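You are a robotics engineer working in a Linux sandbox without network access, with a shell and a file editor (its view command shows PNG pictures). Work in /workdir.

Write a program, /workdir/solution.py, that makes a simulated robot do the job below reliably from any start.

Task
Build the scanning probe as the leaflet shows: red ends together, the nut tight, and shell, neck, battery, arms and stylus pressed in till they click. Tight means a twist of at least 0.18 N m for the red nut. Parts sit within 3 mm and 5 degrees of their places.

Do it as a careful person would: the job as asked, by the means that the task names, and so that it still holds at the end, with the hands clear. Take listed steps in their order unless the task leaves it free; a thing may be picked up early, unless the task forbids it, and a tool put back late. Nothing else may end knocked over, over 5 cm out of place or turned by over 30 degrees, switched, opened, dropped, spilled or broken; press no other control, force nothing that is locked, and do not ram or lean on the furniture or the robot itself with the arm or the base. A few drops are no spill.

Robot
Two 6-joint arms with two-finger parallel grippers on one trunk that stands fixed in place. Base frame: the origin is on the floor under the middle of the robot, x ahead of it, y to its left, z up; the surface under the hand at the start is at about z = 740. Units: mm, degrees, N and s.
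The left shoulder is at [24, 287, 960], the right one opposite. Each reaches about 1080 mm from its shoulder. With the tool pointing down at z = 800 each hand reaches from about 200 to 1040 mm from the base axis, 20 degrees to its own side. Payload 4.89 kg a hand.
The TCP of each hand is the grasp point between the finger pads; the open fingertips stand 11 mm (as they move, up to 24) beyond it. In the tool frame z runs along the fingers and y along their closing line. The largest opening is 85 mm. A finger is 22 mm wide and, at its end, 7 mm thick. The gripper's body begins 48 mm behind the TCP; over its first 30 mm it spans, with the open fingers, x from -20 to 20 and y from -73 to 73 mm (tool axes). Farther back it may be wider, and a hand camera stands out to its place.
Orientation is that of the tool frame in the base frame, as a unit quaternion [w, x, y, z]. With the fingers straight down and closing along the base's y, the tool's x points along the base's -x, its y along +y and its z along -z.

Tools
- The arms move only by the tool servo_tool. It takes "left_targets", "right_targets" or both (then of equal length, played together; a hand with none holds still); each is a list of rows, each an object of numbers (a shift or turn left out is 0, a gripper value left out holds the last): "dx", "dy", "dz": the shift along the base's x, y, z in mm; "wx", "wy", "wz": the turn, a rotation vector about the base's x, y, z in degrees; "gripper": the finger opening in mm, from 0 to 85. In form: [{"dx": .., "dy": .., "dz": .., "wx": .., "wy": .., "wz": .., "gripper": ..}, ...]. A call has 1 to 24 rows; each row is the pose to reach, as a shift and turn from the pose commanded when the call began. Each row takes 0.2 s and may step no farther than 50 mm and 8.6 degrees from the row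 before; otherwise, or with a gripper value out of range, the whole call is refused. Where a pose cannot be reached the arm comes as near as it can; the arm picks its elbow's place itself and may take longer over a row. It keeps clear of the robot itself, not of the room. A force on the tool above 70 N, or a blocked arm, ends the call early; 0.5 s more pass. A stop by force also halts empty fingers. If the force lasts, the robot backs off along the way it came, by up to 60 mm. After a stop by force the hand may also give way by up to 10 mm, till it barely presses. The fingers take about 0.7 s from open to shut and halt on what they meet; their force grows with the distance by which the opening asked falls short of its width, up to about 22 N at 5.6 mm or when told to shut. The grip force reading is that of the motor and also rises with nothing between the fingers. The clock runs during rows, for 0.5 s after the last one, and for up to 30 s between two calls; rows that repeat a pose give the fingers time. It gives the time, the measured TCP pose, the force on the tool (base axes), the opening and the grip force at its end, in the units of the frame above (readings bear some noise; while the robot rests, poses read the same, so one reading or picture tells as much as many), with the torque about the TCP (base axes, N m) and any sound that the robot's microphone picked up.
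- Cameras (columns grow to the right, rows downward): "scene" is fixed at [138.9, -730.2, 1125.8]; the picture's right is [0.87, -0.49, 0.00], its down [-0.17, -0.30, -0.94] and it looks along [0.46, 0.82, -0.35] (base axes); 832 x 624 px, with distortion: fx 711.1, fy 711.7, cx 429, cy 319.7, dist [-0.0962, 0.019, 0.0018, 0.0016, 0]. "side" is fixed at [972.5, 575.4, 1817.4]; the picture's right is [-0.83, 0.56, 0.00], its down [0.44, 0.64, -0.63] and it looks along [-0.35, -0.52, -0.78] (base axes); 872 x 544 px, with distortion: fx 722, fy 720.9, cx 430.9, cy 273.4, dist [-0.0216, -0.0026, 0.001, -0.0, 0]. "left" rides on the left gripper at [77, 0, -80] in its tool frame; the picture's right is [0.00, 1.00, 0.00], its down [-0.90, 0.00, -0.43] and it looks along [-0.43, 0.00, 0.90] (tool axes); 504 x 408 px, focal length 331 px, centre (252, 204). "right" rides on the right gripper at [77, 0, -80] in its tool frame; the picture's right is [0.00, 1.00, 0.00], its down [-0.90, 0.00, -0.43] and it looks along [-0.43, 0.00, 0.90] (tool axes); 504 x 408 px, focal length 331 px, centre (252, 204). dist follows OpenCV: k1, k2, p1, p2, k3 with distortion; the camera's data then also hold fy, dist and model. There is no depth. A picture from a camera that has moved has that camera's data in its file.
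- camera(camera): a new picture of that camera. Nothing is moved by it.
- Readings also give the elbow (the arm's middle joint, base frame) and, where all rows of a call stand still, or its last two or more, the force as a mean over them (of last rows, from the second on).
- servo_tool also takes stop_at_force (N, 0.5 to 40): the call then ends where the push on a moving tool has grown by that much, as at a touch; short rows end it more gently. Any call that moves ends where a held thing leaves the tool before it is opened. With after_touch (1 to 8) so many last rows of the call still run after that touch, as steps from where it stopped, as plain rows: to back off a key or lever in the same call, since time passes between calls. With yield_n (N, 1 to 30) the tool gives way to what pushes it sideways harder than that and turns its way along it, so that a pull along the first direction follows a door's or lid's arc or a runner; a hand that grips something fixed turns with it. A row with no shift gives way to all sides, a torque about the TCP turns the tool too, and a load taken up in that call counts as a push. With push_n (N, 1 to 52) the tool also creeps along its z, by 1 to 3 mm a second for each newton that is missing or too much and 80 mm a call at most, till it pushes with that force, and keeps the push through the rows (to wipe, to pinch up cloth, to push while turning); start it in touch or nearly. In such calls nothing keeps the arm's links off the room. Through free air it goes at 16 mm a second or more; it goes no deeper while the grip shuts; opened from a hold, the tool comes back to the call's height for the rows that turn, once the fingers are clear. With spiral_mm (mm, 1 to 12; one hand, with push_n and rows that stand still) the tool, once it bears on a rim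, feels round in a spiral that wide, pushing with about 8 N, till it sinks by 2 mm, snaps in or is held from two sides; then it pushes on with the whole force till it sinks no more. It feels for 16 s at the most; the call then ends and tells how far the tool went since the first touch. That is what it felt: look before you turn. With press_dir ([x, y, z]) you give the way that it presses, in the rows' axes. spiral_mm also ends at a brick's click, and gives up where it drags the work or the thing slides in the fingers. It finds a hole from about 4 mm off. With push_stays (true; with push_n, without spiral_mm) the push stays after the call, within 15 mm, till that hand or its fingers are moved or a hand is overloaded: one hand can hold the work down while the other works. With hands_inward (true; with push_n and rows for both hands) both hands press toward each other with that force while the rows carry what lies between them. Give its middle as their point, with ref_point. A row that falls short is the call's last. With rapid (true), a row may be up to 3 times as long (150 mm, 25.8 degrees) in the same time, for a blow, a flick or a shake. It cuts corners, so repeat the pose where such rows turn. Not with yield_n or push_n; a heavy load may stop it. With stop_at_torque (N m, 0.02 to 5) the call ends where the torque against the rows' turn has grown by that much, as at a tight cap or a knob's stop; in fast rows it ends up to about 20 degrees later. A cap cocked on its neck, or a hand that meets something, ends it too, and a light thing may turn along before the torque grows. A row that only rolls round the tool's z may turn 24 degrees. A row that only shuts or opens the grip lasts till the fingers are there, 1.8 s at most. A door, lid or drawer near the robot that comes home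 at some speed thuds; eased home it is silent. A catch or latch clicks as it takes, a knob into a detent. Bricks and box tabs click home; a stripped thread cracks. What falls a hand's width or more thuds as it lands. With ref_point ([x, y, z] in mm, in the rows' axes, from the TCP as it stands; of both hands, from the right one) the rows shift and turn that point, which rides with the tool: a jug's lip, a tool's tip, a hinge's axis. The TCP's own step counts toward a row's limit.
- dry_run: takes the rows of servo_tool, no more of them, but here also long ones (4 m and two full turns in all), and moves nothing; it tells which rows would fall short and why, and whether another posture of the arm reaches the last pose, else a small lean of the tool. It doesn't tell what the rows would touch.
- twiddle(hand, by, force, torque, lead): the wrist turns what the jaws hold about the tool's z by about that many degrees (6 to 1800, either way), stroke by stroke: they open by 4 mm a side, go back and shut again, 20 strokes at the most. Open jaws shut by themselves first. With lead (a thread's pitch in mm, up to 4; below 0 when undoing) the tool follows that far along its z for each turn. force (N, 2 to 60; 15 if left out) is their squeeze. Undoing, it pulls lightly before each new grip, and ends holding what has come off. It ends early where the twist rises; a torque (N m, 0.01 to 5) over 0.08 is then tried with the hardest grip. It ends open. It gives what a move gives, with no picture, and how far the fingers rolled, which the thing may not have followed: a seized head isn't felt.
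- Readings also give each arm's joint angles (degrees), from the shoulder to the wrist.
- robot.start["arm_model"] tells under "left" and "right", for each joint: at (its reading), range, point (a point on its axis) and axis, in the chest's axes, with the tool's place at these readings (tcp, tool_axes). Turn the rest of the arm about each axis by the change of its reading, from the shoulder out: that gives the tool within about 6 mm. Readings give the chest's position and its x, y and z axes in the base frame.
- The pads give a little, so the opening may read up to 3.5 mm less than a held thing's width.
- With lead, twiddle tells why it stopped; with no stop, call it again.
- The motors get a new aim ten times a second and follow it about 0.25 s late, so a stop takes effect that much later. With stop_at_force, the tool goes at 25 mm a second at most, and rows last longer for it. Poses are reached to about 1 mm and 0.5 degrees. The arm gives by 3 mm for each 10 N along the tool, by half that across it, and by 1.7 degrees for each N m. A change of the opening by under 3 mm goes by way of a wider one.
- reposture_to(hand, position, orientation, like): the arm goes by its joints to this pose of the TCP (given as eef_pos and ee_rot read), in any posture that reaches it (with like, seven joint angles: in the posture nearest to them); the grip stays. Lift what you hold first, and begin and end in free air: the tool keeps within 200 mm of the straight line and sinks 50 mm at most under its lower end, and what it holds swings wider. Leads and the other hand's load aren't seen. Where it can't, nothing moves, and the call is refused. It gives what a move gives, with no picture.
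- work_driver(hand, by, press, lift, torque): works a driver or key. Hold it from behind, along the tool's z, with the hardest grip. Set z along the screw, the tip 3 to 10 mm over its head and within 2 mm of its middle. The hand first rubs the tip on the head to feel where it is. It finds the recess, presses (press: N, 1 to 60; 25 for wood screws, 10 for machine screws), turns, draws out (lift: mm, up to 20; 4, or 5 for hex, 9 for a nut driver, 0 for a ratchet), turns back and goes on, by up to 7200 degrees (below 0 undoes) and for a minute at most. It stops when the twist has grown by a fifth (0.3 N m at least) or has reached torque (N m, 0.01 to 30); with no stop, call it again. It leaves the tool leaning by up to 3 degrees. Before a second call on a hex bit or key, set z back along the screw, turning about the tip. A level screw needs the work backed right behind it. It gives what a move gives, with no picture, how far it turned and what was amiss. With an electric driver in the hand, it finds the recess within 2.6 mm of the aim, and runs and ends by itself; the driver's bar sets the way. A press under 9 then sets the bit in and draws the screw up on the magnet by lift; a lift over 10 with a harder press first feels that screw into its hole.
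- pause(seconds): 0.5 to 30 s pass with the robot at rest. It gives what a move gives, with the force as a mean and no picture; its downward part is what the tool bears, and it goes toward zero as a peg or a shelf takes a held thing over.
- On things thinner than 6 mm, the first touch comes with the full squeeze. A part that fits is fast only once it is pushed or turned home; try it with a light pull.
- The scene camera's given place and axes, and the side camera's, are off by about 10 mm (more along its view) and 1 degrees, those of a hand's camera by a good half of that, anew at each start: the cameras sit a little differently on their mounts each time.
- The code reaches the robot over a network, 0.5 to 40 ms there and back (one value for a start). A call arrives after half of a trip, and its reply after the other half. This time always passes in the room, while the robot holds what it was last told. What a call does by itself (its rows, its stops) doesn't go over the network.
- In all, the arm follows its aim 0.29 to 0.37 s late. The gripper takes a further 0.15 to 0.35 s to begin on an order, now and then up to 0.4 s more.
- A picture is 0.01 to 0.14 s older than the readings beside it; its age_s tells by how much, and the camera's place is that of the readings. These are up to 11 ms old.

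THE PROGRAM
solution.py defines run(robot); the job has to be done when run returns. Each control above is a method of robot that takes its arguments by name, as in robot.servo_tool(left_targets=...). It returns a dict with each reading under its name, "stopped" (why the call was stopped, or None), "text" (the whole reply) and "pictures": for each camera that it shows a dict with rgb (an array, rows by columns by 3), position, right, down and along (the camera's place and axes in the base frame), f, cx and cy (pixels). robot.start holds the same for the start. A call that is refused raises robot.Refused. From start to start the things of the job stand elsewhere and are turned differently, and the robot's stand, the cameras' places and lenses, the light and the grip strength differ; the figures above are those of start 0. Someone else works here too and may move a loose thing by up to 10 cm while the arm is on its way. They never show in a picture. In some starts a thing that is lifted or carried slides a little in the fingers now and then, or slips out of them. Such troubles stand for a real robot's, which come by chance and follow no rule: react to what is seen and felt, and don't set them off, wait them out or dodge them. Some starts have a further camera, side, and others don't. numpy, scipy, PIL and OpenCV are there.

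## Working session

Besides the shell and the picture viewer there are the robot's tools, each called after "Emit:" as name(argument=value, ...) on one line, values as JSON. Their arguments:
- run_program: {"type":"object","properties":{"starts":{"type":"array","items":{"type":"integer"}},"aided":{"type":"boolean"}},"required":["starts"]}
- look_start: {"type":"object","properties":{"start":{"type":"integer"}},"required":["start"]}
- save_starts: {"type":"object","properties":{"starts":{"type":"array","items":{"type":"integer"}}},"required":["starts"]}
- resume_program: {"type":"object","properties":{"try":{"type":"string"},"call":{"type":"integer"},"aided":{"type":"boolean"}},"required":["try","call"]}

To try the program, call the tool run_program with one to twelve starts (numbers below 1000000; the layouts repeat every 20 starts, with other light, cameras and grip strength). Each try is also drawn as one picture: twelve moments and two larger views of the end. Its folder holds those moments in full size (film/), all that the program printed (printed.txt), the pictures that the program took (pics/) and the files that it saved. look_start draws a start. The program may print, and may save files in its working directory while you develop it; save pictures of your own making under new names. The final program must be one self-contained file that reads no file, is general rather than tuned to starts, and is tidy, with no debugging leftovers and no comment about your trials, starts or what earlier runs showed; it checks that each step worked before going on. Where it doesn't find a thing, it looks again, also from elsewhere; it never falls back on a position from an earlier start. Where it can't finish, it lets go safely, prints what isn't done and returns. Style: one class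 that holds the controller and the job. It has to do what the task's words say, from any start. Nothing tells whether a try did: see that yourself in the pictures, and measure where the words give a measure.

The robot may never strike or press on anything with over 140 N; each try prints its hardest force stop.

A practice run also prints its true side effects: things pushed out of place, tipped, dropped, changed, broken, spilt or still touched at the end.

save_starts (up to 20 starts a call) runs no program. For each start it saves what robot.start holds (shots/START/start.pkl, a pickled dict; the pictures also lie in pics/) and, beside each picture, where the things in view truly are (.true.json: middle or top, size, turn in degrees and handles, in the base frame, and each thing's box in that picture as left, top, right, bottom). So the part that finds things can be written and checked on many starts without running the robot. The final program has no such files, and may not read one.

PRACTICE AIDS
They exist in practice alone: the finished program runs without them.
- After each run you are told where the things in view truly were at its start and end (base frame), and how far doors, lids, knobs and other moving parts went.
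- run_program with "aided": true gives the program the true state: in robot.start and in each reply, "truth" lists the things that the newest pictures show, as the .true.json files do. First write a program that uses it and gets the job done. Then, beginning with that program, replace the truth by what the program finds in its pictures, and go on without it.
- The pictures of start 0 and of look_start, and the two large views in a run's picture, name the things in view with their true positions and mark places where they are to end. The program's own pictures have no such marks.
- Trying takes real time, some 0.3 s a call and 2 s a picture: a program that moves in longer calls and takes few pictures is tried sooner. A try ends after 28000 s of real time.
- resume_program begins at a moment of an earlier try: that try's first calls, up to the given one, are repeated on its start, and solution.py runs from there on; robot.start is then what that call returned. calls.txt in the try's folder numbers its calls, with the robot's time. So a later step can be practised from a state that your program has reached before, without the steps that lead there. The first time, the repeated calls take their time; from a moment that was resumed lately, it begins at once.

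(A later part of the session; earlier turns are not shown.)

View /tmp/m.png

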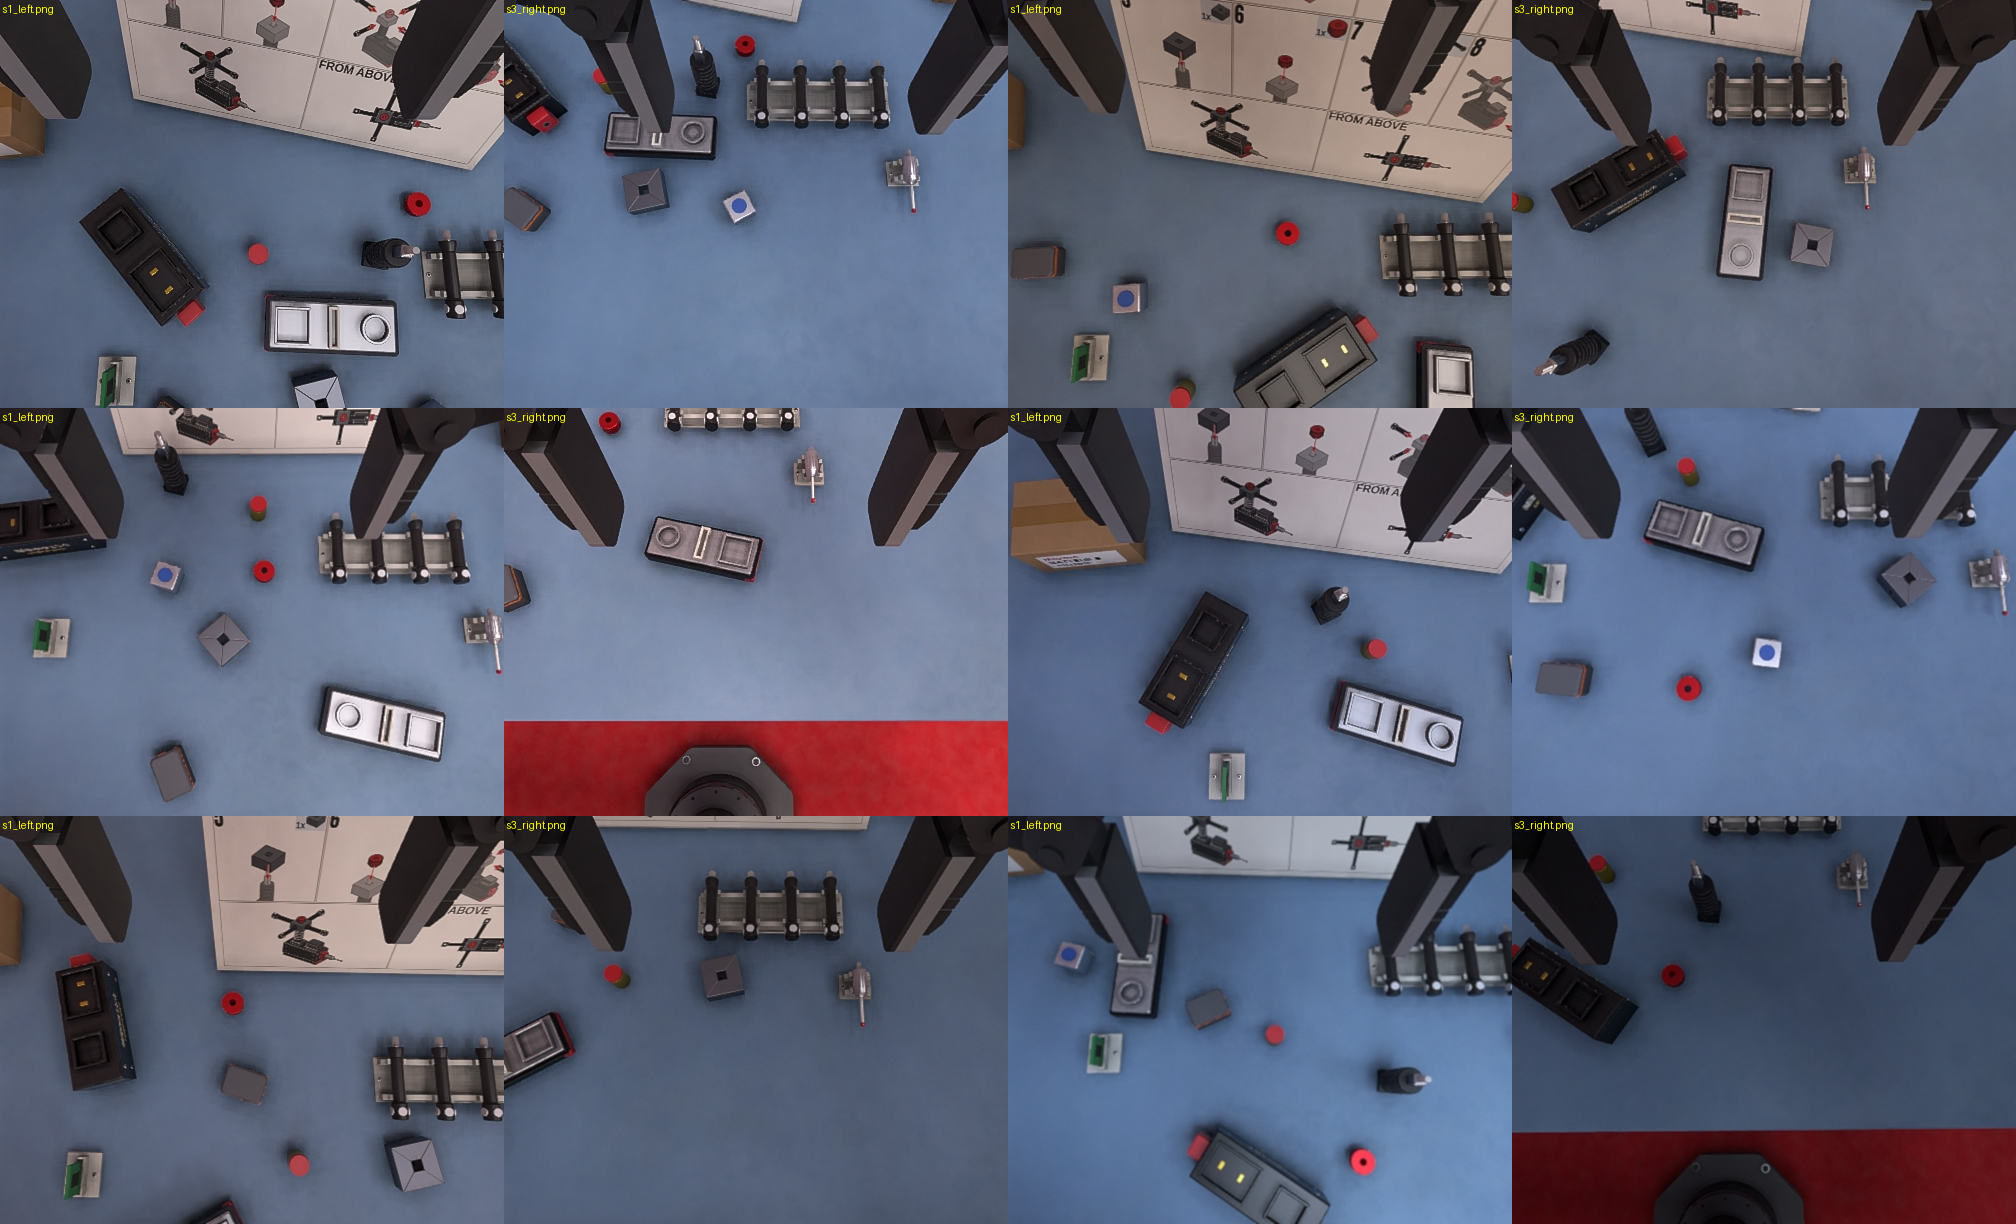

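```bash
cd /workdir; ls; ls dev runs
```

```text
dev
pics
runs
shots
solution.py
start0
dev:
__pycache__
dims.pkl
eng.py
ex2.py
exlib.py
fit2.py
fit3.py
fit4.py
fit5.py
fitdims.py
k0.pkl
mont.py
mont2.py
truth.py
vis.py

runs:
002_start0
003_start0
004_start0
005_start0
006_start0
007_start0
008_start0
009_start0
010_start101
010_start102
010_start103
010_start104
010_start105
010_start106
010_start107
010_start108
010_start109
010_start110
010_start111
010_start112
```

```bash
cd /workdir/dev; cat exlib.py ex2.py
```

```text
import numpy as np, time, pickle
from scipy.spatial.transform import Rotation as Rot
from PIL import Image
np.set_printoptions(precision=2,suppress=True,linewidth=200)
DOWN=np.diag([-1.,1,-1])
def turn(v): return Rot.from_rotvec(np.array(v,float),degrees=True).as_matrix()
def vec(R): return Rot.from_matrix(R).as_rotvec(degrees=True)
def Rz(a): return turn([0,0,a])
def Ry(a): return turn([0,a,0])
def Rx(a): return turn([a,0,0])
def frame(yaw,pitch=0): return Rz(yaw)@Ry(pitch)@DOWN
CAMP=np.array([77.2,0,-80.5]); CAMA=np.array([-0.43,0,0.9028])
J=[0,1,3,4,5,6]
class X:
    def __init__(s,robot):
        s.r=robot; s.last=robot.start; s.n=0
        s.model=robot.start.get('arm_model') or pickle.load(open('/workdir/shots/0/start.pkl','rb'))['arm_model']
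    def pose(s,h):
        q=s.last[h+'_ee_rot']; return np.array(s.last[h+'_eef_pos'],float),Rot.from_quat([q[1],q[2],q[3],q[0]]).as_matrix()
    def split(s,R):
        z=R[:,2]; ax=np.cross([0,0,-1.],z); n=np.linalg.norm(ax)
        lean=ax/max(n,1e-9)*np.degrees(np.arctan2(n,-z[2]))
        M=turn(-lean)@R@DOWN
        return lean,np.degrees(np.arctan2(M[1,0],M[0,0]))
    def unwrap(s,h,p,yaw):
        sg=1 if h=='left' else -1
        d=np.array(p[:2])-[60,420*sg]
        mid=np.degrees(np.arctan2(d[1],d[0]))+sg*np.degrees(np.arcsin(min(1,127/np.linalg.norm(d))))
        return mid+(yaw-mid+180)%360-180
    def call(s,h,path,p0,R0,g=None,**kw):
        rows=[]
        for p,R in path:
            v=p-p0; u=vec(R@R0.T)
            row={a:float(b) for a,b in zip(('dx','dy','dz','wx','wy','wz'),(*v,*u))}
            if g is not None: row['gripper']=float(g)
            rows.append(row)
        s.last=s.r.servo_tool(**{h+'_targets':rows},**kw); s.note(); return s.last
    def note(s):
        known=('time','left_','right_','chest','left joints','right joints')
        ex=[l for l in s.last['text'].split('\n') if not l.startswith(known)]
        ex=[l for l in ex if 'changed by as much' not in l and 'stops so far' not in l]
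        if ex: print('   NOTE',s.last.get('time'),ex)
    def go(s,h,p=None,R=None,g=None,step=45,astep=8,hold=0,**kw):
        p0,R0=s.pose(h)
        p=p0 if p is None else np.array(p,float); R=R0 if R is None else R
        l0,y0=s.split(R0); l1,y1=s.split(R); q=s.last[h+'_joint angles']
        yq=(q[6]-q[0])*(1 if h=='left' else -1); y0=yq+(y0-yq+180)%360-180; y1=s.unwrap(h,p,y1)
        n=max(1,int(np.ceil(max(np.linalg.norm(p-p0)/step,(np.linalg.norm(l1-l0)+abs(y1-y0))/astep))))
        path=[(p0+(p-p0)*t,turn(l0+(l1-l0)*t)@Rz(y0+(y1-y0)*t)@DOWN) for t in np.arange(1,n+1)/n]+[(p,R)]*hold
        while path:
            part,path=path[:20],path[20:]
            s.call(h,part,p0,R0,g,**kw); p0,R0=part[-1]
            if s.last['stopped']: return s.last
        e=np.linalg.norm(s.pose(h)[0]-p)
        if e>5 and not kw: print('   SHORT',h,p,s.pose(h)[0],s.last[h+'_joint angles'])
        return s.last
    def rel(s,h,d=(0,0,0),w=(0,0,0),n=1,g=None,hold=0,**kw):
        return s.call(h,[(np.array(d,float)*i/n,turn(np.array(w,float)*i/n)) for i in list(range(1,n+1))+[n]*hold],np.zeros(3),np.eye(3),g,**kw)
    def fine(s,h,p,R,g=None):
        s.go(h,p,R,g,hold=1)
        for i in range(2):
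            p0,R0=s.pose(h)
            if np.linalg.norm(p-p0)<0.25 and np.linalg.norm(vec(R@R0.T))<0.2: break
            s.go(h,p,R,hold=1)
    def over(s,h,p,R,z=900,g=None):
        q=s.pose(h)[0]
        if q[2]<z-1: s.go(h,[q[0],q[1],z])
        s.go(h,[p[0],p[1],max(z,p[2])],R,g)
        s.go(h,p,R,hold=2)
    def pic(s,h,name):
        r=s.r.camera(camera=h); P=r['pictures'][h]
        Image.fromarray(P['rgb']).save(name+'.png')
        pickle.dump((P,{k:v for k,v in s.last.items() if k!='pictures'}),open(name+'.pkl','wb')); return P
    def look(s,h,target,R,dist,name,g=None,z=900):
        c=np.array(target,float)-dist*(R@CAMA)
        s.over(h,c-R@CAMP,R,z,g=g); return s.pic(h,name)
    def st(s,h,tag=''):
        l=s.last; print(tag,'t',l['time'],'p',l[h+'_eef_pos'],'w',vec(s.pose(h)[1]@DOWN),'F',l[h+'_ft_force'],l.get(h+'_mean force'),'T',l[h+'_ft_torque'],'open',l[h+'_width'],l[h+'_gripper_force'],'STOP' if l['stopped'] else '')
import sys; sys.path.insert(0,'/workdir/dev')
from exlib import *
import eng, fit4
from eng import NS
K,DIMS=pickle.load(open('/workdir/dev/dims.pkl','rb'))
def body(n,t,yaw,sig=(3,3,.3,.01,.01,3)):
    b=fit4.body(n); b.p=DIMS[n][0]; b.sh=eng.shape(b.fn(NS(**b.p))); b.t=np.array(t,float); b.t0=b.t.copy(); b.R=b.R0=Rz(yaw) if np.ndim(yaw)==0 else yaw; b.sig=np.array(sig,float); return b
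def yawof(b): return np.degrees(np.arctan2(b.R[1,0],b.R[0,0]))
def tip(w): return 24-57*(1-np.sqrt(1-(w/114-0.1)**2))
class Y(X):
    def view(s,h,name):
        s.pic(h,name); return eng.load(name+'.pkl',h)
    def fit(s,views,bs,reaches=(6,3,2,2)):
        eng.bundle(views,K,bs,reaches,np.full(9,1e-3),verbose=False)
        for b in bs: print('fit',b.name,b.t,vec(b.R@Rz(-yawof(b))),round(yawof(b),2))
    def grip(s,h,g,n=1): s.rel(h,g=g,n=n)
    def pick(s,h,xy,yaw,w,ztip,R=None,z=900,extra=16):
        p=np.array([xy[0],xy[1],ztip+tip(w)]); R=frame(yaw) if R is None else R
        s.over(h,p+[0,0,40],R,z,g=min(85,w+extra)); s.fine(h,p+[0,0,25],R); s.go(h,p,R,stop_at_force=8); s.fine(h,p,R); s.st(h,'at')
        s.grip(h,0); s.rel(h,n=2); s.st(h,'gripped'); off=s.pose(h)
        s.go(h,p+[0,0,30],R,step=10,hold=2); s.st(h,'lifted'); return off
    def down(s,h,d,step,n,tag,lim=25):
        for i in range(n):
            s.rel(h,np.array(d)*step,hold=2); s.st(h,tag)
            if np.linalg.norm(s.last[h+'_ft_force'])>lim: break
```

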